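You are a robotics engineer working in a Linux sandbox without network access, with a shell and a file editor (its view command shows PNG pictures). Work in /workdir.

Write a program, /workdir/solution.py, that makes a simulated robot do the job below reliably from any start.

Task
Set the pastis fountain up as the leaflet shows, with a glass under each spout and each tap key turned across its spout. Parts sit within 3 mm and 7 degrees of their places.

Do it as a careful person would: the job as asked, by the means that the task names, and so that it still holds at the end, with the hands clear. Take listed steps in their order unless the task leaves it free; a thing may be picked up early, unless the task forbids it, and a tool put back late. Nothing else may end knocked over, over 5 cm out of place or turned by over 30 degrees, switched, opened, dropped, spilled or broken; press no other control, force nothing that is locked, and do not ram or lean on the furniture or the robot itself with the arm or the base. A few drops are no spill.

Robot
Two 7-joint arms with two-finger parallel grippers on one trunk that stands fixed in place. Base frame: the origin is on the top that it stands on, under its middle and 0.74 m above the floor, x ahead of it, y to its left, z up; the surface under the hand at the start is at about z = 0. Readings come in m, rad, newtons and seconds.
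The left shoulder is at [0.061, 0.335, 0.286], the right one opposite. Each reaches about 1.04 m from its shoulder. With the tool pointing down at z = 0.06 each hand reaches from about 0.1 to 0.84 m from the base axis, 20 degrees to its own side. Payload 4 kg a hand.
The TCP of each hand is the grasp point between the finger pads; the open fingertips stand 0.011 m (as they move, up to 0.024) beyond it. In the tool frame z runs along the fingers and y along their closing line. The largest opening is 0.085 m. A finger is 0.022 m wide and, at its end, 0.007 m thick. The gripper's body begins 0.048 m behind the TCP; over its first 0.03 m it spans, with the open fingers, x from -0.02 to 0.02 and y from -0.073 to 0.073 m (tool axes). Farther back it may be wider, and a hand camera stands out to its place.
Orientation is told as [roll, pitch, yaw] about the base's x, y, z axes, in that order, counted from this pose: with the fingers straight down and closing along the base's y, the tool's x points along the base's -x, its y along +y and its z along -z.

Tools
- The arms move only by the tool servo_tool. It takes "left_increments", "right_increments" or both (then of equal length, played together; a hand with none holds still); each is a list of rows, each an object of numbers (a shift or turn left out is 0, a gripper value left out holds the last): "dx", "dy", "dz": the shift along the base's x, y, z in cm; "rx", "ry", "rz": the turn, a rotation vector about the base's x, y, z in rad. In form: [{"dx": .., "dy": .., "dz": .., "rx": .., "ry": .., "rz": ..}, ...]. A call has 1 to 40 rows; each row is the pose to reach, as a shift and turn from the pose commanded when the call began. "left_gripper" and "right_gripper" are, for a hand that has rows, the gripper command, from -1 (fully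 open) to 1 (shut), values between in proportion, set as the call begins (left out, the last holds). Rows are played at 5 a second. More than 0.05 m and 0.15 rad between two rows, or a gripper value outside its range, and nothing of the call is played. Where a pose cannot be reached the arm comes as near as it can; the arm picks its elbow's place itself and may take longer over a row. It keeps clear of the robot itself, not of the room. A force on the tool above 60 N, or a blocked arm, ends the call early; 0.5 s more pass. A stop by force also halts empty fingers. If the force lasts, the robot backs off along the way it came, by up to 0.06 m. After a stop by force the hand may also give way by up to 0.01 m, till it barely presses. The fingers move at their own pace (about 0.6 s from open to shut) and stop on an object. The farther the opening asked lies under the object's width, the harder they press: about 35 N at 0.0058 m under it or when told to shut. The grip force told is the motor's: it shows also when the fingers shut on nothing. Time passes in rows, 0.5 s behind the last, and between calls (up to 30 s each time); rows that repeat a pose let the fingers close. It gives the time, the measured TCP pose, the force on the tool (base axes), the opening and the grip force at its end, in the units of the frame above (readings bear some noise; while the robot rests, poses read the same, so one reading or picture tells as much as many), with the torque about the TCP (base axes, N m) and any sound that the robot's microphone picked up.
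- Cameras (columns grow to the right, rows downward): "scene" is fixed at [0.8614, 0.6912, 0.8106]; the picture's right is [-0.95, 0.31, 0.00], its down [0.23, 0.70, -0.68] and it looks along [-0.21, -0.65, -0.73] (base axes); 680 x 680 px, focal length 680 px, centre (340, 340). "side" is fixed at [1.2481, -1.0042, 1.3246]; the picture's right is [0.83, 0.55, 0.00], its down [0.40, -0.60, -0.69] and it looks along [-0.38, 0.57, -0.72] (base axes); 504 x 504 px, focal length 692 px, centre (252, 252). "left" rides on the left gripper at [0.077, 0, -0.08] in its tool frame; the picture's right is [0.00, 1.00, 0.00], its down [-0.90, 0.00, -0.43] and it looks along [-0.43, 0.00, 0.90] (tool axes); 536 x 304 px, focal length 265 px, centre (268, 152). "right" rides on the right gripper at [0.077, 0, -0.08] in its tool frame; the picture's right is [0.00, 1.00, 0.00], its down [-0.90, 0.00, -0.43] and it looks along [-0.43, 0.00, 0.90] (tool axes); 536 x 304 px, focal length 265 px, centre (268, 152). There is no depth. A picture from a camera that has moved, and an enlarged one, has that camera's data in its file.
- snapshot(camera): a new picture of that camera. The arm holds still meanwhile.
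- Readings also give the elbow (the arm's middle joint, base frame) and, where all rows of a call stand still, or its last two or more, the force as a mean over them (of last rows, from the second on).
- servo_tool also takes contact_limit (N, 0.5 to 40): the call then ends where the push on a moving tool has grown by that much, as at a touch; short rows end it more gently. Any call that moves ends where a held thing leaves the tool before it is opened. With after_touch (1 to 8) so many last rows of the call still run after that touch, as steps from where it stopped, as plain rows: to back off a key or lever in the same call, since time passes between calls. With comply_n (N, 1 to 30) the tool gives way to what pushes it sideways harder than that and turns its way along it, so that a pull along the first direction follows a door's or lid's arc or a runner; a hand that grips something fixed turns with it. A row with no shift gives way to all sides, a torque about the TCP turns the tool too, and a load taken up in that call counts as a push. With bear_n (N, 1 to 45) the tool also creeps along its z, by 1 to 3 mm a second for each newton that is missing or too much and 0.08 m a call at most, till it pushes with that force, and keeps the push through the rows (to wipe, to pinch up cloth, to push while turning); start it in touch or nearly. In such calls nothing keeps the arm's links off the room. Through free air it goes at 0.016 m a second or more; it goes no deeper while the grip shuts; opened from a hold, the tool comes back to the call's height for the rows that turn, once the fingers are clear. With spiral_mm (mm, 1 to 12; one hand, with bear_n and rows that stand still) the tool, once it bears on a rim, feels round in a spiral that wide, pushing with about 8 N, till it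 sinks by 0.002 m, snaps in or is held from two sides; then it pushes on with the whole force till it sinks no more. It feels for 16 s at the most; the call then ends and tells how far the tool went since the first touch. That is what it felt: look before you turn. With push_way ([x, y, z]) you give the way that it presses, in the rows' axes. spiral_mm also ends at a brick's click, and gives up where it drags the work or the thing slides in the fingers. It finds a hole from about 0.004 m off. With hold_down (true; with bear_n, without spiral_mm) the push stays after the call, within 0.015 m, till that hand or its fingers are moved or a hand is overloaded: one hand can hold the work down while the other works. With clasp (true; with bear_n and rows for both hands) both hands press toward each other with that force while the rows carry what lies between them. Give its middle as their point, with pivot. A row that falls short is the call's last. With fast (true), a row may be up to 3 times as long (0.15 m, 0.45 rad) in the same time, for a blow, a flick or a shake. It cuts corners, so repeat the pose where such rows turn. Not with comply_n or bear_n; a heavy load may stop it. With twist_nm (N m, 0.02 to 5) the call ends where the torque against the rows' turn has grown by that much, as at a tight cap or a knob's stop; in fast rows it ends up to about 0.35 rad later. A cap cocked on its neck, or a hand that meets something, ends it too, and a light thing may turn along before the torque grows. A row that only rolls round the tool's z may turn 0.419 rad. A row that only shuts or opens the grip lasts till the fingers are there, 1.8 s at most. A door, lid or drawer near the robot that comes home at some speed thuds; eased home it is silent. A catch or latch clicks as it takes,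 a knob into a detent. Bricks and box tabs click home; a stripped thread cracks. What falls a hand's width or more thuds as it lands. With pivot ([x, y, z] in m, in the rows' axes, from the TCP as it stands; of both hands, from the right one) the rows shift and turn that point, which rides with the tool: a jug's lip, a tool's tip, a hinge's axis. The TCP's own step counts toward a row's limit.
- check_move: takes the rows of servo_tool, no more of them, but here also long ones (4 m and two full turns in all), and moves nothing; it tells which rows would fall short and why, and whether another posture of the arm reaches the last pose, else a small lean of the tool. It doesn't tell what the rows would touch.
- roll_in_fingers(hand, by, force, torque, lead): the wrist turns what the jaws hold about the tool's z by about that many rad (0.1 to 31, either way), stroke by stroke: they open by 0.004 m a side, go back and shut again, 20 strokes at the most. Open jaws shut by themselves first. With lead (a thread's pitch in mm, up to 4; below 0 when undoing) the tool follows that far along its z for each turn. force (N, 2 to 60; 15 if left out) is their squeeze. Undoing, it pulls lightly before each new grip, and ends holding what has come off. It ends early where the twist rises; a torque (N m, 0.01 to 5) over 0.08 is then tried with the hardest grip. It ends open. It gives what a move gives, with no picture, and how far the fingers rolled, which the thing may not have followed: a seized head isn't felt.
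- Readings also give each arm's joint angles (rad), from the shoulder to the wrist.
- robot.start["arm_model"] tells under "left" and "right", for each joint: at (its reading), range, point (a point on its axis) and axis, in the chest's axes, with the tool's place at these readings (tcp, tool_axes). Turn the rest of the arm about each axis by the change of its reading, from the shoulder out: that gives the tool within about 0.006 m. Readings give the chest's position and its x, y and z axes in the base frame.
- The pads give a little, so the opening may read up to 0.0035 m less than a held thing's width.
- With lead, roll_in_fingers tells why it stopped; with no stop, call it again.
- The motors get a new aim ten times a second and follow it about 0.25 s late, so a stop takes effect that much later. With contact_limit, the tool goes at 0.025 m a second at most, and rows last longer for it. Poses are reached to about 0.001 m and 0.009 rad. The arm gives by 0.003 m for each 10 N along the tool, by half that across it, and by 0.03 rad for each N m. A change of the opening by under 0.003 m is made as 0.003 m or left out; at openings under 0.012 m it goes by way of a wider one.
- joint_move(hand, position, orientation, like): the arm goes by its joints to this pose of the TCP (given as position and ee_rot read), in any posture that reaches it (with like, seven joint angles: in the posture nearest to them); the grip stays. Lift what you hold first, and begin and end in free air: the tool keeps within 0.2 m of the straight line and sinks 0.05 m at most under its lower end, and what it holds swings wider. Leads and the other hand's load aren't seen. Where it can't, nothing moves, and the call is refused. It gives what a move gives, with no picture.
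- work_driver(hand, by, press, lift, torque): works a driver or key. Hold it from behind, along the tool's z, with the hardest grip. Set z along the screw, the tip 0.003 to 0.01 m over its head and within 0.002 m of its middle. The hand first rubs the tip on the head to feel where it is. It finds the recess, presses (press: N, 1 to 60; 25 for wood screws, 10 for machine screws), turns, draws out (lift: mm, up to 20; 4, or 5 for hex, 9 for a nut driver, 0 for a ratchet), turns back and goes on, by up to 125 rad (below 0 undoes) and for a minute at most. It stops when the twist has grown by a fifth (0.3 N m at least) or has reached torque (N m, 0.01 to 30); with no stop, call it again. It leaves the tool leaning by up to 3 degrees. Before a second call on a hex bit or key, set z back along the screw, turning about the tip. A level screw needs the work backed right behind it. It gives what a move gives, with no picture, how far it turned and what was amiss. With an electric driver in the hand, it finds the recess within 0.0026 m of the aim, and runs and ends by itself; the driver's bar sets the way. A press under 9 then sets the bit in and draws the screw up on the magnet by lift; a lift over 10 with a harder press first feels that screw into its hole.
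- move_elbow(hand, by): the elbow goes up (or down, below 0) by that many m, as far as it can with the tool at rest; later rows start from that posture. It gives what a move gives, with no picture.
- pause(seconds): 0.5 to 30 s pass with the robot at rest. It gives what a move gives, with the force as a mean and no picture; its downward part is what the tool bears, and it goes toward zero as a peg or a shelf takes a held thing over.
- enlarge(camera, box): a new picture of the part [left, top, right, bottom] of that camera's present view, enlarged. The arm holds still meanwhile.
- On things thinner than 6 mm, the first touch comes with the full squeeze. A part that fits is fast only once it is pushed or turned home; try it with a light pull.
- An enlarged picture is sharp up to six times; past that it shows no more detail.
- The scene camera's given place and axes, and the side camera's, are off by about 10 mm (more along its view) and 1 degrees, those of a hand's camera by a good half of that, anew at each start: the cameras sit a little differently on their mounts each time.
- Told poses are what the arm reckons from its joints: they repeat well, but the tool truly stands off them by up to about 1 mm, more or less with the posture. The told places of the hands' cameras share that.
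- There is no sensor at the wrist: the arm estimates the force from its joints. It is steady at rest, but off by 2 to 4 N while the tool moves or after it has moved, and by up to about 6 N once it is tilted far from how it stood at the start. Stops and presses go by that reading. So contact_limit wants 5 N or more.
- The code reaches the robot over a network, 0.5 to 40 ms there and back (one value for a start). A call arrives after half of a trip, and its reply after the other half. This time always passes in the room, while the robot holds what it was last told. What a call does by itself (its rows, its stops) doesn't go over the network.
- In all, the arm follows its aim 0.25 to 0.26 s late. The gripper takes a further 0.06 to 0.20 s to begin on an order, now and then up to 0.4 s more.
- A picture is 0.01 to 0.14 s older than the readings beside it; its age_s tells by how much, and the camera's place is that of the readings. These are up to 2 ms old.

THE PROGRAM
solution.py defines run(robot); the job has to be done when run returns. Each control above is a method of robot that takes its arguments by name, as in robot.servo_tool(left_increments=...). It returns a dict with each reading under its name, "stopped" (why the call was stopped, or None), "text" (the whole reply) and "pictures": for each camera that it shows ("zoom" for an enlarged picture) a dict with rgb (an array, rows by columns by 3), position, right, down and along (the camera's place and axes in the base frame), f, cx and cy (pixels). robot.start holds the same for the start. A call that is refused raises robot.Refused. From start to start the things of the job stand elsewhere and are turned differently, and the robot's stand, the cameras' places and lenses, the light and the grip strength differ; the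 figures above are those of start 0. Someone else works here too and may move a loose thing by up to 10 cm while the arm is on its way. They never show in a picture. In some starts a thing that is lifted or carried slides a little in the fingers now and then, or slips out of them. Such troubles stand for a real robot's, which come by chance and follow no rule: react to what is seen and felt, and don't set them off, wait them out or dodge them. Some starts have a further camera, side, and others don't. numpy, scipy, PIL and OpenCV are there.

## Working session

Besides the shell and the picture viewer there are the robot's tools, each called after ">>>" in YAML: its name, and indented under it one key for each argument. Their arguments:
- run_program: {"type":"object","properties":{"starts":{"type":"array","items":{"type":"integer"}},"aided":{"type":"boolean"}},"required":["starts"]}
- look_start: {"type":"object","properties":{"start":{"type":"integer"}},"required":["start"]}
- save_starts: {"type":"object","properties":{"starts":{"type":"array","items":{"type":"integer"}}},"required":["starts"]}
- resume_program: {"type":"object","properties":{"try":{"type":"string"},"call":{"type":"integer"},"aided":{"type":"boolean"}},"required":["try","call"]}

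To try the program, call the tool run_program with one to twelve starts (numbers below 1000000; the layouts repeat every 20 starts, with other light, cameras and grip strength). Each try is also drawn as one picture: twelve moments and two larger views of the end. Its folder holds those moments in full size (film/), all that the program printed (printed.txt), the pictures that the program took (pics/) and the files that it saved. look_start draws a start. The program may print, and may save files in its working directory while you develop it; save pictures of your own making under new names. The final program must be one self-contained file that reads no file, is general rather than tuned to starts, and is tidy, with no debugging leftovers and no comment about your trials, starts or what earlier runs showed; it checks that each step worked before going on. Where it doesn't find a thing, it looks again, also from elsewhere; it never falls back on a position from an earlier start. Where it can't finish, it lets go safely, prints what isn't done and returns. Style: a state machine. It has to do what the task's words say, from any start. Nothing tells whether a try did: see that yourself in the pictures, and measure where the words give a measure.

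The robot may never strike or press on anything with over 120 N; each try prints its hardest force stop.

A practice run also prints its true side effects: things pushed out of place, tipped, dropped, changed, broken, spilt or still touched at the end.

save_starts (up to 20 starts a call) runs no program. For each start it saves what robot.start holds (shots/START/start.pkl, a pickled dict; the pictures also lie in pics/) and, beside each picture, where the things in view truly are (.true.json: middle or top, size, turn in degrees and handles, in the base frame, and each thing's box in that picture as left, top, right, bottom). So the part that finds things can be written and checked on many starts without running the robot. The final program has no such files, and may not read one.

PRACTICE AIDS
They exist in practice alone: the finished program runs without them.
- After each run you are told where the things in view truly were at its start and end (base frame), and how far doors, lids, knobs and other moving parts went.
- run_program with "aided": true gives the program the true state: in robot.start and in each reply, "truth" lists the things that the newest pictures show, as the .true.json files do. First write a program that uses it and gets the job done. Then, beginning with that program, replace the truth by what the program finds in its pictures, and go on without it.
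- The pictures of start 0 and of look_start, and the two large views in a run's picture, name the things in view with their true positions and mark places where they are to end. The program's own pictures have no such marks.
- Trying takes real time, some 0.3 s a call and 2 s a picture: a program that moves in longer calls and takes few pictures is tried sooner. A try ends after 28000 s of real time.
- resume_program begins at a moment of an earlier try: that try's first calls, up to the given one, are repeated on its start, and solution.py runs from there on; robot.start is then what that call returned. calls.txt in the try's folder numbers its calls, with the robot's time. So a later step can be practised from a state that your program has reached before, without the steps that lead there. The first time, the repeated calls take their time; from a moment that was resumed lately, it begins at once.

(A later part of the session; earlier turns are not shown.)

View /workdir/runs/051_start122/film.png

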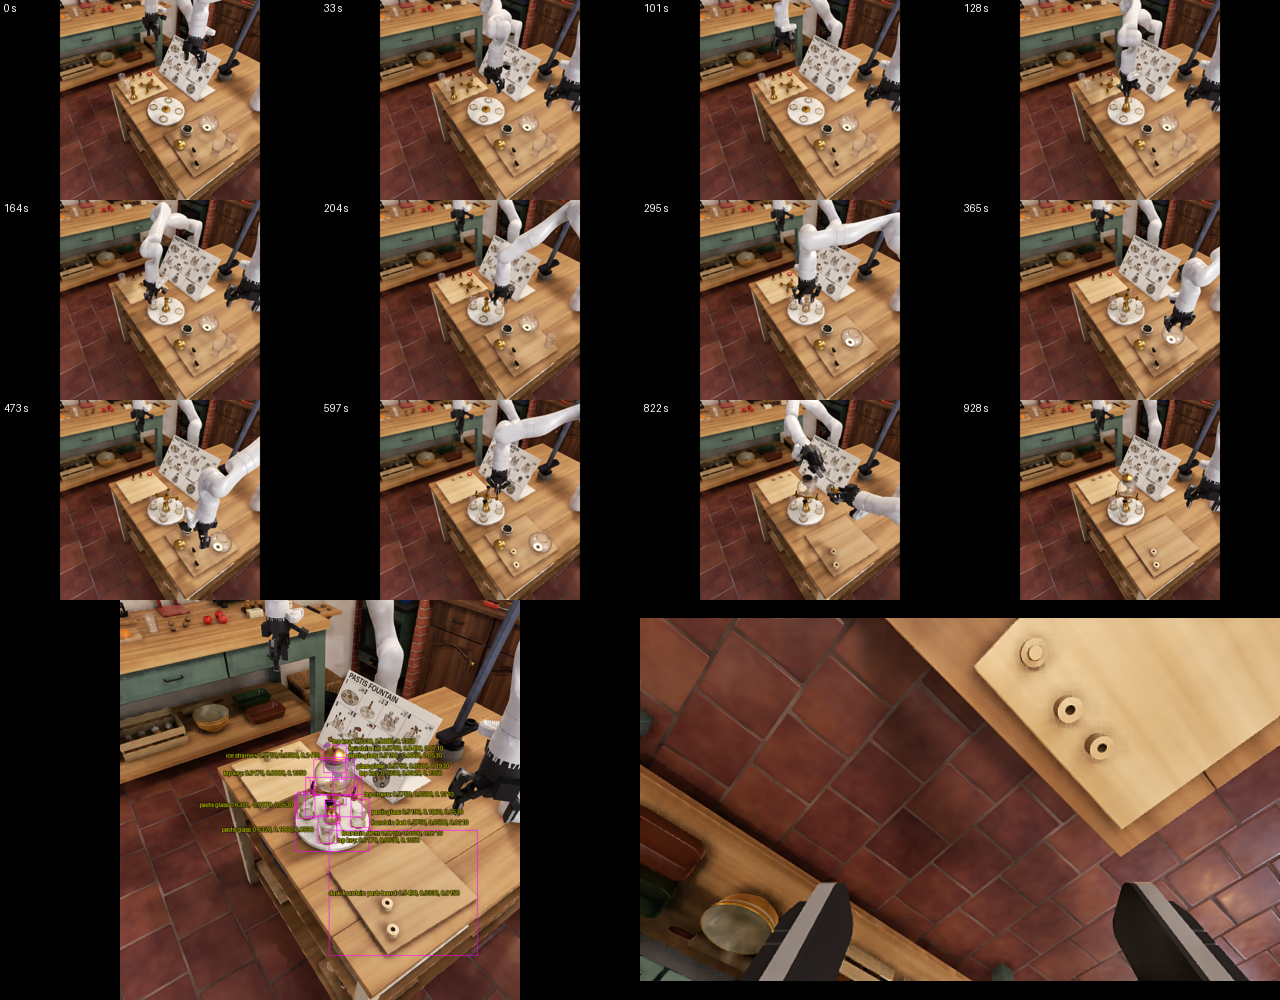

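>>> run_program:
  starts: [140,141,142,143,144,145,146,147,148,149]

```text
start 140: the program ran to its end; ended at 604 s after 392 calls; force stops 0; side effects: none; picture: runs/052_start140/film.png
truly, at the start (base frame, m): fountain foot middle [0.583, 0.046, 0.021], turned 81.0 degrees; fountain stem middle [0.698, -0.144, 0.063], turned 90.0 degrees; pastis glass middle [0.507, 0.435, 0.049], turned 86.0 degrees; pastis glass middle [0.698, -0.322, 0.049], turned 90.0 degrees; pastis glass middle [0.698, -0.232, 0.049], turned 90.0 degrees; pastis glass middle [0.596, 0.429, 0.049], turned 86.0 degrees; tap crown middle [0.555, -0.182, 0.035], turned 90.0 degrees; tap key middle [0.716, 0.425, 0.033], turned 86.0 degrees; tap key middle [0.615, -0.317, 0.033], turned 90.0 degrees; tap key middle [0.555, -0.317, 0.033], turned 90.0 degrees; tap key middle [0.682, 0.367, 0.033], turned 86.0 degrees; red seal middle [0.485, -0.307, 0.025], turned 90.0 degrees; glass globe middle [0.522, 0.299, 0.067], turned 86.0 degrees; ice strainer middle [0.631, 0.256, 0.033], turned 86.0 degrees; fountain lid middle [0.712, 0.294, 0.03], turned 86.0 degrees; pale fountain parts board middle [0.595, -0.232, 0.015], turned 90.0 degrees
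truly, at the end (base frame, m): fountain foot middle [0.583, 0.046, 0.021], turned 81.0 degrees; fountain stem middle [0.583, 0.046, 0.071], turned 81.0 degrees; pastis glass middle [0.536, 0.11, 0.053], turned 86.0 degrees; pastis glass middle [0.519, -0.001, 0.053], turned 91.0 degrees; pastis glass middle [0.631, -0.018, 0.053], turned 91.0 degrees; pastis glass middle [0.647, 0.093, 0.053], turned 109.0 degrees; tap crown middle [0.583, 0.046, 0.131], turned 81.0 degrees; tap key middle [0.548, 0.094, 0.135], turned 36.0 degrees; tap key middle [0.619, -0.002, 0.135], turned 37.0 degrees; tap key middle [0.535, 0.011, 0.135], turned 126.0 degrees; tap key middle [0.631, 0.082, 0.135], turned 126.0 degrees; red seal middle [0.583, 0.046, 0.136], turned 90.0 degrees; glass globe middle [0.584, 0.046, 0.193], turned 86.0 degrees; ice strainer middle [0.583, 0.045, 0.241], turned 86.0 degrees; fountain lid middle [0.583, 0.045, 0.271], turned 86.0 degrees; dark fountain parts board middle [0.605, 0.338, 0.015], turned 86.0 degrees
The fountain is set up.

start 141: the program ran to its end; ended at 660 s after 412 calls; force stops 0; side effects: none; picture: runs/052_start141/film.png
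truly, at the start (base frame, m): fountain foot middle [0.583, 0.038, 0.021], turned 92.0 degrees; fountain stem middle [0.697, -0.154, 0.063], turned 88.0 degrees; pastis glass middle [0.507, 0.422, 0.049], turned 84.0 degrees; pastis glass middle [0.691, -0.332, 0.049], turned 88.0 degrees; pastis glass middle [0.694, -0.242, 0.049], turned 88.0 degrees; pastis glass middle [0.597, 0.413, 0.049], turned 84.0 degrees; tap crown middle [0.553, -0.188, 0.035], turned 88.0 degrees; tap key middle [0.717, 0.405, 0.033], turned 84.0 degrees; tap key middle [0.608, -0.325, 0.033], turned 88.0 degrees; tap key middle [0.548, -0.322, 0.033], turned 88.0 degrees; tap key middle [0.681, 0.349, 0.033], turned 84.0 degrees; red seal middle [0.479, -0.31, 0.025], turned 88.0 degrees; glass globe middle [0.518, 0.285, 0.067], turned 84.0 degrees; ice strainer middle [0.626, 0.239, 0.033], turned 84.0 degrees; fountain lid middle [0.708, 0.274, 0.03], turned 84.0 degrees; fountain leaflet middle [0.277, -0.101, 0.133], turned 80.0 degrees
truly, at the end (base frame, m): fountain foot middle [0.583, 0.038, 0.021], turned 92.0 degrees; fountain stem middle [0.583, 0.038, 0.071], turned 92.0 degrees; pastis glass middle [0.525, 0.094, 0.053], turned 84.0 degrees; pastis glass middle [0.528, -0.02, 0.053], turned 88.0 degrees; pastis glass middle [0.641, -0.016, 0.053], turned 90.0 degrees; pastis glass middle [0.638, 0.097, 0.053], turned 108.0 degrees; tap crown middle [0.584, 0.038, 0.131], turned 92.0 degrees; tap key middle [0.54, 0.079, 0.135], turned 46.0 degrees; tap key middle [0.627, -0.003, 0.135], turned 47.0 degrees; tap key middle [0.542, -0.006, 0.135], turned 137.0 degrees; tap key middle [0.625, 0.082, 0.135], turned 137.0 degrees; red seal middle [0.584, 0.038, 0.136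], turned 87.0 degrees; glass globe middle [0.583, 0.038, 0.193], turned 84.0 degrees; ice strainer middle [0.583, 0.038, 0.241], turned 84.0 degrees; fountain lid middle [0.584, 0.038, 0.271], turned 84.0 degrees; dark fountain parts board middle [0.602, 0.322, 0.015], turned 84.0 degrees
descend: the glass is not where it was
The fountain is set up.

start 142: the program ran to its end; ended at 678 s after 413 calls; force stops 0; side effects: none; picture: runs/052_start142/film.png
truly, at the start (base frame, m): fountain foot middle [0.575, 0.05, 0.021], turned 90.0 degrees; fountain stem middle [0.693, -0.154, 0.063], turned 89.0 degrees; pastis glass middle [0.449, 0.428, 0.049], turned 87.0 degrees; pastis glass middle [0.691, -0.332, 0.049], turned 89.0 degrees; pastis glass middle [0.692, -0.242, 0.049], turned 89.0 degrees; pastis glass middle [0.539, 0.423, 0.049], turned 87.0 degrees; tap crown middle [0.55, -0.19, 0.035], turned 89.0 degrees; tap key middle [0.659, 0.422, 0.033], turned 87.0 degrees; tap key middle [0.608, -0.326, 0.033], turned 89.0 degrees; tap key middle [0.548, -0.325, 0.033], turned 89.0 degrees; tap key middle [0.626, 0.363, 0.033], turned 87.0 degrees; red seal middle [0.478, -0.314, 0.025], turned 89.0 degrees; glass globe middle [0.467, 0.292, 0.067], turned 87.0 degrees; ice strainer middle [0.577, 0.251, 0.033], turned 87.0 degrees; fountain lid middle [0.657, 0.291, 0.03], turned 87.0 degrees; fountain leaflet middle [0.282, -0.124, 0.133], turned 94.0 degrees
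truly, at the end (base frame, m): fountain foot middle [0.575, 0.05, 0.021], turned 90.0 degrees; fountain stem middle [0.575, 0.05, 0.071], turned 90.0 degrees; pastis glass middle [0.519, 0.107, 0.053], turned 86.0 degrees; pastis glass middle [0.519, -0.007, 0.053], turned 90.0 degrees; pastis glass middle [0.632, -0.006, 0.053], turned 90.0 degrees; pastis glass middle [0.631, 0.106, 0.053], turned 87.0 degrees; tap crown middle [0.575, 0.05, 0.131], turned 90.0 degrees; tap key middle [0.533, 0.093, 0.135], turned 46.0 degrees; tap key middle [0.618, 0.007, 0.135], turned 45.0 degrees; tap key middle [0.533, 0.008, 0.135], turned 135.0 degrees; tap key middle [0.618, 0.092, 0.135], turned 135.0 degrees; red seal middle [0.575, 0.051, 0.136], turned 89.0 degrees; glass globe middle [0.576, 0.05, 0.193], turned 87.0 degrees; ice strainer middle [0.575, 0.049, 0.241], turned 87.0 degrees; fountain lid middle [0.575, 0.049, 0.271], turned 87.0 degrees; dark fountain parts board middle [0.549, 0.333, 0.015], turned 87.0 degrees
descend: the glass is not where it was
The fountain is set up.

start 143: the program ran to its end; ended at 603 s after 399 calls; force stops 0; side effects: none; picture: runs/052_start143/film.png
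truly, at the start (base frame, m): fountain foot middle [0.577, 0.043, 0.021], turned 86.0 degrees; fountain stem middle [0.69, -0.145, 0.063], turned 90.0 degrees; pastis glass middle [0.444, 0.436, 0.049], turned 90.0 degrees; pastis glass middle [0.69, -0.323, 0.049], turned 90.0 degrees; pastis glass middle [0.69, -0.233, 0.049], turned 90.0 degrees; pastis glass middle [0.534, 0.436, 0.049], turned 90.0 degrees; tap crown middle [0.547, -0.183, 0.035], turned 90.0 degrees; tap key middle [0.654, 0.44, 0.033], turned 90.0 degrees; tap key middle [0.607, -0.318, 0.033], turned 90.0 degrees; tap key middle [0.547, -0.318, 0.033], turned 90.0 degrees; tap key middle [0.624, 0.381, 0.033], turned 90.0 degrees; red seal middle [0.477, -0.308, 0.025], turned 90.0 degrees; glass globe middle [0.469, 0.301, 0.067], turned 90.0 degrees; ice strainer middle [0.58, 0.266, 0.033], turned 90.0 degrees; fountain lid middle [0.659, 0.309, 0.03], turned 90.0 degrees; fountain leaflet middle [0.294, -0.144, 0.133], turned 98.0 degrees
truly, at the end (base frame, m): fountain foot middle [0.577, 0.043, 0.021], turned 86.0 degrees; fountain stem middle [0.577, 0.043, 0.071], turned 86.0 degrees; pastis glass middle [0.525, 0.104, 0.053], turned 90.0 degrees; pastis glass middle [0.517, -0.009, 0.053], turned 90.0 degrees; pastis glass middle [0.63, -0.018, 0.053], turned 90.0 degrees; pastis glass middle [0.638, 0.096, 0.053], turned 112.0 degrees; tap crown middle [0.577, 0.043, 0.131], turned 86.0 degrees; tap key middle [0.537, 0.089, 0.135], turned 41.0 degrees; tap key middle [0.616, -0.002, 0.135], turned 40.0 degrees; tap key middle [0.532, 0.004, 0.135], turned 131.0 degrees; tap key middle [0.622, 0.082, 0.135], turned 131.0 degrees; red seal middle [0.577, 0.044, 0.136],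 turned 90.0 degrees; glass globe middle [0.576, 0.043, 0.193], turned 90.0 degrees; ice strainer middle [0.577, 0.042, 0.241], turned 89.0 degrees; fountain lid middle [0.577, 0.042, 0.271], turned 89.0 degrees; dark fountain parts board middle [0.549, 0.346, 0.015], turned 90.0 degrees
The fountain is set up.

start 144: the program ran to its end; ended at 882 s after 481 calls; force stops 0; side effects: none; picture: runs/052_start144/film.png
truly, at the start (base frame, m): fountain foot middle [0.609, 0.053, 0.021], turned 92.0 degrees; fountain stem middle [0.687, -0.153, 0.063], turned 93.0 degrees; pastis glass middle [0.449, 0.414, 0.049], turned 96.0 degrees; pastis glass middle [0.696, -0.331, 0.049], turned 93.0 degrees; pastis glass middle [0.692, -0.241, 0.049], turned 93.0 degrees; pastis glass middle [0.539, 0.424, 0.049], turned 96.0 degrees; tap crown middle [0.546, -0.198, 0.035], turned 93.0 degrees; tap key middle [0.658, 0.441, 0.033], turned 96.0 degrees; tap key middle [0.613, -0.33, 0.033], turned 93.0 degrees; tap key middle [0.553, -0.333, 0.033], turned 93.0 degrees; tap key middle [0.634, 0.379, 0.033], turned 96.0 degrees; red seal middle [0.483, -0.327, 0.025], turned 93.0 degrees; glass globe middle [0.489, 0.283, 0.067], turned 96.0 degrees; ice strainer middle [0.604, 0.26, 0.033], turned 96.0 degrees; fountain lid middle [0.677, 0.312, 0.03], turned 96.0 degrees; pale fountain parts board middle [0.589, -0.246, 0.015], turned 93.0 degrees
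truly, at the end (base frame, m): fountain foot middle [0.609, 0.053, 0.021], turned 92.0 degrees; fountain stem middle [0.61, 0.054, 0.071], turned 92.0 degrees; pastis glass middle [0.55, 0.108, 0.053], turned 96.0 degrees; pastis glass middle [0.554, -0.005, 0.053], turned 97.0 degrees; pastis glass middle [0.668, -0.001, 0.053], turned 94.0 degrees; pastis glass middle [0.664, 0.111, 0.053], turned 96.0 degrees; tap crown middle [0.609, 0.053, 0.131], turned 93.0 degrees; tap key middle [0.564, 0.094, 0.135], turned 47.0 degrees; tap key middle [0.653, 0.013, 0.135], turned 48.0 degrees; tap key middle [0.569, 0.008, 0.135], turned -43.0 degrees; tap key middle [0.649, 0.097, 0.135], turned 138.0 degrees; red seal middle [0.609, 0.053, 0.136], turned 93.0 degrees; glass globe middle [0.61, 0.053, 0.193], turned 96.0 degrees; ice strainer middle [0.609, 0.053, 0.241], turned 96.0 degrees; fountain lid middle [0.609, 0.053, 0.271], turned 96.0 degrees; dark fountain parts board middle [0.563, 0.336, 0.015], turned 96.0 degrees
descend: the glass is not where it was
carry: the tap key has left the fingers
The fountain is set up.

start 145: the program ran to its end; ended at 660 s after 408 calls; force stops 0; side effects: none; picture: runs/052_start145/film.png
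truly, at the start (base frame, m): fountain foot middle [0.572, 0.052, 0.021], turned 97.0 degrees; fountain stem middle [0.69, -0.145, 0.063], turned 89.0 degrees; pastis glass middle [0.479, 0.442, 0.049], turned 91.0 degrees; pastis glass middle [0.687, -0.323, 0.049], turned 89.0 degrees; pastis glass middle [0.689, -0.233, 0.049], turned 89.0 degrees; pastis glass middle [0.569, 0.442, 0.049], turned 91.0 degrees; tap crown middle [0.547, -0.181, 0.035], turned 89.0 degrees; tap key middle [0.689, 0.449, 0.033], turned 91.0 degrees; tap key middle [0.604, -0.317, 0.033], turned 89.0 degrees; tap key middle [0.544, -0.316, 0.033], turned 89.0 degrees; tap key middle [0.659, 0.388, 0.033], turned 91.0 degrees; red seal middle [0.475, -0.305, 0.025], turned 89.0 degrees; glass globe middle [0.505, 0.307, 0.067], turned 91.0 degrees; ice strainer middle [0.618, 0.273, 0.033], turned 91.0 degrees; fountain lid middle [0.695, 0.318, 0.03], turned 91.0 degrees; fountain leaflet middle [0.31, -0.11, 0.133], turned 94.0 degrees
truly, at the end (base frame, m): fountain foot middle [0.572, 0.052, 0.021], turned 97.0 degrees; fountain stem middle [0.572, 0.053, 0.071], turned 97.0 degrees; pastis glass middle [0.509, 0.101, 0.053], turned 91.0 degrees; pastis glass middle [0.523, -0.011, 0.053], turned 90.0 degrees; pastis glass middle [0.635, 0.004, 0.053], turned 89.0 degrees; pastis glass middle [0.621, 0.115, 0.053], turned 113.0 degrees; tap crown middle [0.572, 0.052, 0.131], turned 97.0 degrees; tap key middle [0.524, 0.089, 0.135], turned 53.0 degrees; tap key middle [0.62, 0.016, 0.135], turned 52.0 degrees; tap key middle [0.536, 0.005, 0.135], turned 143.0 degrees; tap key middle [0.609, 0.1, 0.135], turned 143.0 degrees; red seal middle [0.572, 0.053, 0.136], turned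 89.0 degrees; glass globe middle [0.572, 0.052, 0.193], turned 91.0 degrees; ice strainer middle [0.572, 0.051, 0.241], turned 91.0 degrees; fountain lid middle [0.572, 0.052, 0.271], turned 90.0 degrees; dark fountain parts board middle [0.585, 0.353, 0.015], turned 91.0 degrees
descend: the glass is not where it was
The fountain is set up.

start 146: the program ran to its end; ended at 656 s after 411 calls; force stops 0; side effects: none; picture: runs/052_start146/film.png
truly, at the start (base frame, m): fountain foot middle [0.554, 0.041, 0.021], turned 91.0 degrees; fountain stem middle [0.691, -0.137, 0.063], turned 91.0 degrees; pastis glass middle [0.472, 0.424, 0.049], turned 86.0 degrees; pastis glass middle [0.694, -0.315, 0.049], turned 91.0 degrees; pastis glass middle [0.693, -0.225, 0.049], turned 91.0 degrees; pastis glass middle [0.562, 0.418, 0.049], turned 86.0 degrees; tap crown middle [0.549, -0.177, 0.035], turned 91.0 degrees; tap key middle [0.682, 0.415, 0.033], turned 86.0 degrees; tap key middle [0.611, -0.311, 0.033], turned 91.0 degrees; tap key middle [0.551, -0.312, 0.033], turned 91.0 degrees; tap key middle [0.648, 0.358, 0.033], turned 86.0 degrees; red seal middle [0.481, -0.303, 0.025], turned 91.0 degrees; glass globe middle [0.488, 0.287, 0.067], turned 86.0 degrees; ice strainer middle [0.598, 0.245, 0.033], turned 86.0 degrees; fountain lid middle [0.678, 0.284, 0.03], turned 86.0 degrees; fountain leaflet middle [0.303, -0.16, 0.133], turned 92.0 degrees
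truly, at the end (base frame, m): fountain foot middle [0.554, 0.041, 0.021], turned 91.0 degrees; fountain stem middle [0.554, 0.04, 0.071], turned 91.0 degrees; pastis glass middle [0.497, 0.096, 0.053], turned 86.0 degrees; pastis glass middle [0.499, -0.016, 0.053], turned 89.0 degrees; pastis glass middle [0.612, -0.015, 0.053], turned 91.0 degrees; pastis glass middle [0.61, 0.098, 0.053], turned 109.0 degrees; tap crown middle [0.554, 0.04, 0.131], turned 90.0 degrees; tap key middle [0.511, 0.083, 0.135], turned 45.0 degrees; tap key middle [0.597, -0.002, 0.135], turned 45.0 degrees; tap key middle [0.512, -0.002, 0.135], turned 136.0 degrees; tap key middle [0.597, 0.082, 0.135], turned 135.0 degrees; red seal middle [0.555, 0.041, 0.136], turned 90.0 degrees; glass globe middle [0.554, 0.041, 0.193], turned 87.0 degrees; ice strainer middle [0.555, 0.04, 0.241], turned 87.0 degrees; fountain lid middle [0.555, 0.041, 0.271], turned 86.0 degrees; dark fountain parts board middle [0.571, 0.327, 0.015], turned 86.0 degrees
descend: the glass is not where it was
The fountain is set up.

start 147: the program ran to its end; ended at 604 s after 397 calls; force stops 0; side effects: none; picture: runs/052_start147/film.png
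truly, at the start (base frame, m): fountain foot middle [0.566, 0.044, 0.021], turned 84.0 degrees; fountain stem middle [0.689, -0.162, 0.063], turned 91.0 degrees; pastis glass middle [0.445, 0.433, 0.049], turned 84.0 degrees; pastis glass middle [0.691, -0.34, 0.049], turned 91.0 degrees; pastis glass middle [0.69, -0.25, 0.049], turned 91.0 degrees; pastis glass middle [0.534, 0.423, 0.049], turned 84.0 degrees; tap crown middle [0.546, -0.201, 0.035], turned 91.0 degrees; tap key middle [0.654, 0.415, 0.033], turned 84.0 degrees; tap key middle [0.608, -0.336, 0.033], turned 91.0 degrees; tap key middle [0.548, -0.336, 0.033], turned 91.0 degrees; tap key middle [0.618, 0.358, 0.033], turned 84.0 degrees; red seal middle [0.478, -0.327, 0.025], turned 91.0 degrees; glass globe middle [0.455, 0.296, 0.067], turned 84.0 degrees; ice strainer middle [0.562, 0.249, 0.033], turned 84.0 degrees; fountain lid middle [0.645, 0.284, 0.03], turned 84.0 degrees; fountain leaflet middle [0.278, -0.144, 0.133], turned 97.0 degrees
truly, at the end (base frame, m): fountain foot middle [0.566, 0.044, 0.021], turned 84.0 degrees; fountain stem middle [0.566, 0.044, 0.071], turned 84.0 degrees; pastis glass middle [0.516, 0.106, 0.053], turned 84.0 degrees; pastis glass middle [0.504, -0.007, 0.053], turned 91.0 degrees; pastis glass middle [0.616, -0.018, 0.053], turned 91.0 degrees; pastis glass middle [0.629, 0.093, 0.053], turned 107.0 degrees; tap crown middle [0.566, 0.044, 0.131], turned 84.0 degrees; tap key middle [0.529, 0.09, 0.135], turned 38.0 degrees; tap key middle [0.603, -0.003, 0.135], turned 39.0 degrees; tap key middle [0.519, 0.006, 0.135], turned 128.0 degrees; tap key middle [0.613, 0.081, 0.135], turned 129.0 degrees; red seal middle [0.565, 0.043, 0.136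], turned 91.0 degrees; glass globe middle [0.566, 0.043, 0.193], turned 84.0 degrees; ice strainer middle [0.566, 0.043, 0.241], turned 84.0 degrees; fountain lid middle [0.566, 0.043, 0.271], turned 83.0 degrees; dark fountain parts board middle [0.539, 0.332, 0.015], turned 84.0 degrees
The fountain is set up.

start 148: the program ran to its end; ended at 621 s after 403 calls; force stops 0; side effects: none; picture: runs/052_start148/film.png
truly, at the start (base frame, m): fountain foot middle [0.606, 0.047, 0.021], turned 80.0 degrees; fountain stem middle [0.697, -0.151, 0.063], turned 89.0 degrees; pastis glass middle [0.486, 0.438, 0.049], turned 91.0 degrees; pastis glass middle [0.694, -0.329, 0.049], turned 89.0 degrees; pastis glass middle [0.695, -0.239, 0.049], turned 89.0 degrees; pastis glass middle [0.576, 0.44, 0.049], turned 91.0 degrees; tap crown middle [0.553, -0.186, 0.035], turned 89.0 degrees; tap key middle [0.696, 0.448, 0.033], turned 91.0 degrees; tap key middle [0.611, -0.322, 0.033], turned 89.0 degrees; tap key middle [0.551, -0.321, 0.033], turned 89.0 degrees; tap key middle [0.667, 0.387, 0.033], turned 91.0 degrees; red seal middle [0.481, -0.31, 0.025], turned 89.0 degrees; glass globe middle [0.514, 0.303, 0.067], turned 91.0 degrees; ice strainer middle [0.627, 0.271, 0.033], turned 91.0 degrees; fountain lid middle [0.704, 0.317, 0.03], turned 91.0 degrees; fountain leaflet middle [0.287, -0.134, 0.133], turned 80.0 degrees
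truly, at the end (base frame, m): fountain foot middle [0.606, 0.047, 0.021], turned 80.0 degrees; fountain stem middle [0.606, 0.047, 0.071], turned 80.0 degrees; pastis glass middle [0.559, 0.113, 0.053], turned 91.0 degrees; pastis glass middle [0.54, 0.002, 0.053], turned 89.0 degrees; pastis glass middle [0.651, -0.018, 0.053], turned 89.0 degrees; pastis glass middle [0.671, 0.093, 0.053], turned 114.0 degrees; tap crown middle [0.606, 0.048, 0.131], turned 80.0 degrees; tap key middle [0.572, 0.097, 0.135], turned 34.0 degrees; tap key middle [0.64, -0.002, 0.135], turned 34.0 degrees; tap key middle [0.556, 0.013, 0.135], turned 125.0 degrees; tap key middle [0.655, 0.081, 0.135], turned 124.0 degrees; red seal middle [0.606, 0.048, 0.136], turned 89.0 degrees; glass globe middle [0.605, 0.048, 0.193], turned 91.0 degrees; ice strainer middle [0.605, 0.047, 0.241], turned 91.0 degrees; fountain lid middle [0.605, 0.048, 0.271], turned 92.0 degrees; dark fountain parts board middle [0.593, 0.35, 0.015], turned 91.0 degrees
The fountain is set up.

start 149: the program ran to its end; ended at 613 s after 402 calls; force stops 0; side effects: none; picture: runs/052_start149/film.png
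truly, at the start (base frame, m): fountain foot middle [0.568, 0.049, 0.021], turned 87.0 degrees; fountain stem middle [0.687, -0.133, 0.063], turned 95.0 degrees; pastis glass middle [0.502, 0.431, 0.049], turned 87.0 degrees; pastis glass middle [0.702, -0.311, 0.049], turned 95.0 degrees; pastis glass middle [0.695, -0.221, 0.049], turned 95.0 degrees; pastis glass middle [0.592, 0.427, 0.049], turned 87.0 degrees; tap crown middle [0.548, -0.183, 0.035], turned 95.0 degrees; tap key middle [0.712, 0.426, 0.033], turned 87.0 degrees; tap key middle [0.619, -0.312, 0.033], turned 95.0 degrees; tap key middle [0.559, -0.317, 0.033], turned 95.0 degrees; tap key middle [0.679, 0.367, 0.033], turned 87.0 degrees; red seal middle [0.488, -0.313, 0.025], turned 95.0 degrees; glass globe middle [0.52, 0.295, 0.067], turned 87.0 degrees; ice strainer middle [0.63, 0.255, 0.033], turned 87.0 degrees; fountain lid middle [0.71, 0.295, 0.03], turned 87.0 degrees; fountain leaflet middle [0.295, -0.163, 0.133], turned 96.0 degrees
truly, at the end (base frame, m): fountain foot middle [0.568, 0.049, 0.021], turned 87.0 degrees; fountain stem middle [0.568, 0.049, 0.071], turned 87.0 degrees; pastis glass middle [0.515, 0.107, 0.053], turned 87.0 degrees; pastis glass middle [0.509, -0.005, 0.053], turned 95.0 degrees; pastis glass middle [0.623, -0.011, 0.053], turned 95.0 degrees; pastis glass middle [0.628, 0.102, 0.053], turned 110.0 degrees; tap crown middle [0.568, 0.048, 0.131], turned 88.0 degrees; tap key middle [0.528, 0.093, 0.135], turned 43.0 degrees; tap key middle [0.609, 0.004, 0.135], turned 43.0 degrees; tap key middle [0.524, 0.007, 0.135], turned 133.0 degrees; tap key middle [0.612, 0.089, 0.135], turned 132.0 degrees; red seal middle [0.568, 0.048, 0.136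], turned 95.0 degrees; glass globe middle [0.568, 0.048, 0.193], turned 88.0 degrees; ice strainer middle [0.568, 0.047, 0.241], turned 88.0 degrees; fountain lid middle [0.568, 0.048, 0.271], turned 87.0 degrees; dark fountain parts board middle [0.602, 0.336, 0.015], turned 87.0 degrees
The fountain is set up.
```

```bash
cd /workdir; ls runs/052_start141; ls runs/052_start141/pics | wc -l; for s in 140 141 142 144 145 146; do echo "$s: $(awk 'NR>=54 && NR<=160 {printf "%s", substr($4,1,1)=="e"?"E":(substr($4,1,2)=="sn"?"P":".")}' runs/052_start$s/calls.txt)"; done; ls runs/052_start141/pics | grep png | sed -n '20,60p' | tr '\n' ' '
```

```text
calls.txt
film
film.png
pics
printed.txt
solution.py
344
140: ..E.E.E...E.E..E...E..E.E.E...E..P.E.E.E..E...E..E.E.E...E.P.E.E.E..E...E..E.E.E...E..E..E...E..E.E.E...E..
141: ..E..E.E.E...E.E...E.E.E.E.E..E...E..E.E.E...E..P.E.E.E..E...E..E.E.E...E.P.E.E.E..E...E..E.E.E...E..E..E..
142: E..E.E.E...E.E..E...E..E.E.E...E..P.E.E.E..E...E.E.E.E.P.E.E.E..E...E..E.E.E...E.P.E.E.E..E...E..E.E.E...E.
144: E...E..E.E....E...E.E..E...E..E.E.E...E..P.E.E.E..E...E..E.E.E...E.P.E.E.E..E...E..E.E.E...E..E..E.E.E.E.E.
145: E..E.E..E...E.E..E...E..E.E.E...E..P.E.E.E..E...E..E.E.E...E..E..E.E.E.E.E..E...E..E.E.E...E..P.E.E.E..E...
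146: ..E.E...E...E.E..E...E..E.E.E...E..P.E.E.E..E...E..E.E.E...E.P.E.E.E..E...E..E.E.E...E..E..E.E.E.E.E..E...E
039_zoom.png 040_zoom.png 041_zoom.png 042_zoom.png 043_zoom.png 047_zoom.png 049_zoom.png 050_zoom.png 052_zoom.png 053_zoom.png 054_zoom.png 055_zoom.png 056_zoom.png 057_zoom.png 059_zoom.png 063_zoom.png 067_zoom.png 071_zoom.png 073_zoom.png 076_zoom.png 081_zoom.png 083_zoom.png 088_zoom.png 090_zoom.png 093_zoom.png 095_zoom.png 098_zoom.png 101_zoom.png 105_zoom.png 109_zoom.png 111_zoom.png 113_zoom.png 117_zoom.png 121_left.png 123_zoom.png 125_zoom.png 128_zoom.png 131_zoom.png 135_zoom.png 139_zoom.png 141_zoom.png 
```

```bash
cd /workdir; cat > tmp/k5.py <<'E'
import cv2,numpy as np,glob,os,sys
rows=[]
for s,lo in ((141,70),(142,100),(144,135),(145,120),(146,137)):
    fs=[f for f in sorted(glob.glob(f'runs/052_start{s}/pics/*.png')) if int(os.path.basename(f)[:3])>=lo][:7]
    ims=[]
    for f in fs:
        im=cv2.resize(cv2.imread(f),(224,127)); cv2.putText(im,f'{s}:{os.path.basename(f)[:3]}',(3,14),0,0.45,(0,255,0),1); ims.append(im)
    rows.append(np.hstack(ims))
cv2.imwrite('tmp/k1.png',np.vstack(rows))
E
python tmp/k5.py
```

```text
(no output)
```

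View /workdir/tmp/k1.png

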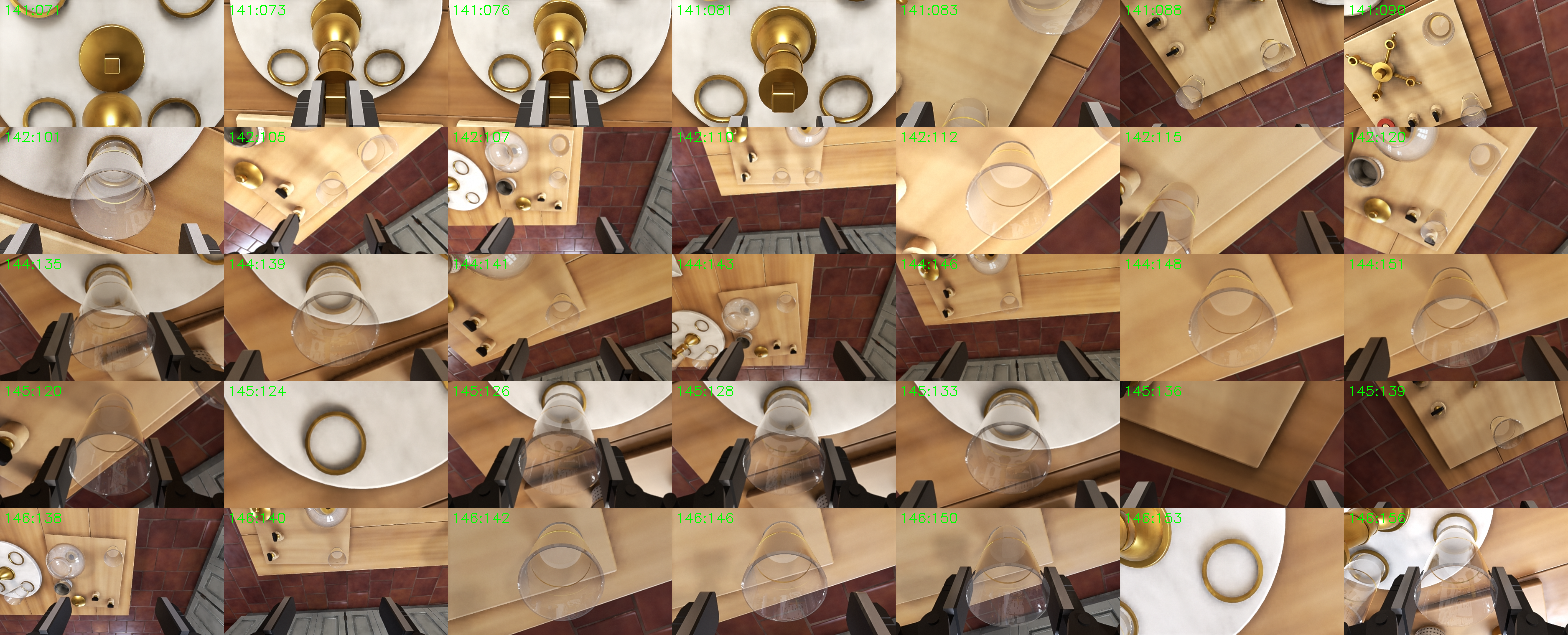

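```bash
cd /workdir; cat > tmp/k5.py <<'E'
import cv2,numpy as np,glob,os,sys
rows=[]
for s,lo,k in ((144,78,0),(144,78,7),(144,160,0),(146,85,0),(146,85,7),(146,160,0)):
    fs=[f for f in sorted(glob.glob(f'runs/052_start{s}/pics/*.png')) if int(os.path.basename(f)[:3])>=lo][k:k+7]
    ims=[]
    for f in fs:
        im=cv2.resize(cv2.imread(f),(224,127)); cv2.putText(im,f'{s}:{os.path.basename(f)[:3]}',(3,14),0,0.45,(0,255,0),1); ims.append(im)
    rows.append(np.hstack(ims))
cv2.imwrite('tmp/k1.png',np.vstack(rows))
E
python tmp/k5.py
```

```text
(no output)
```

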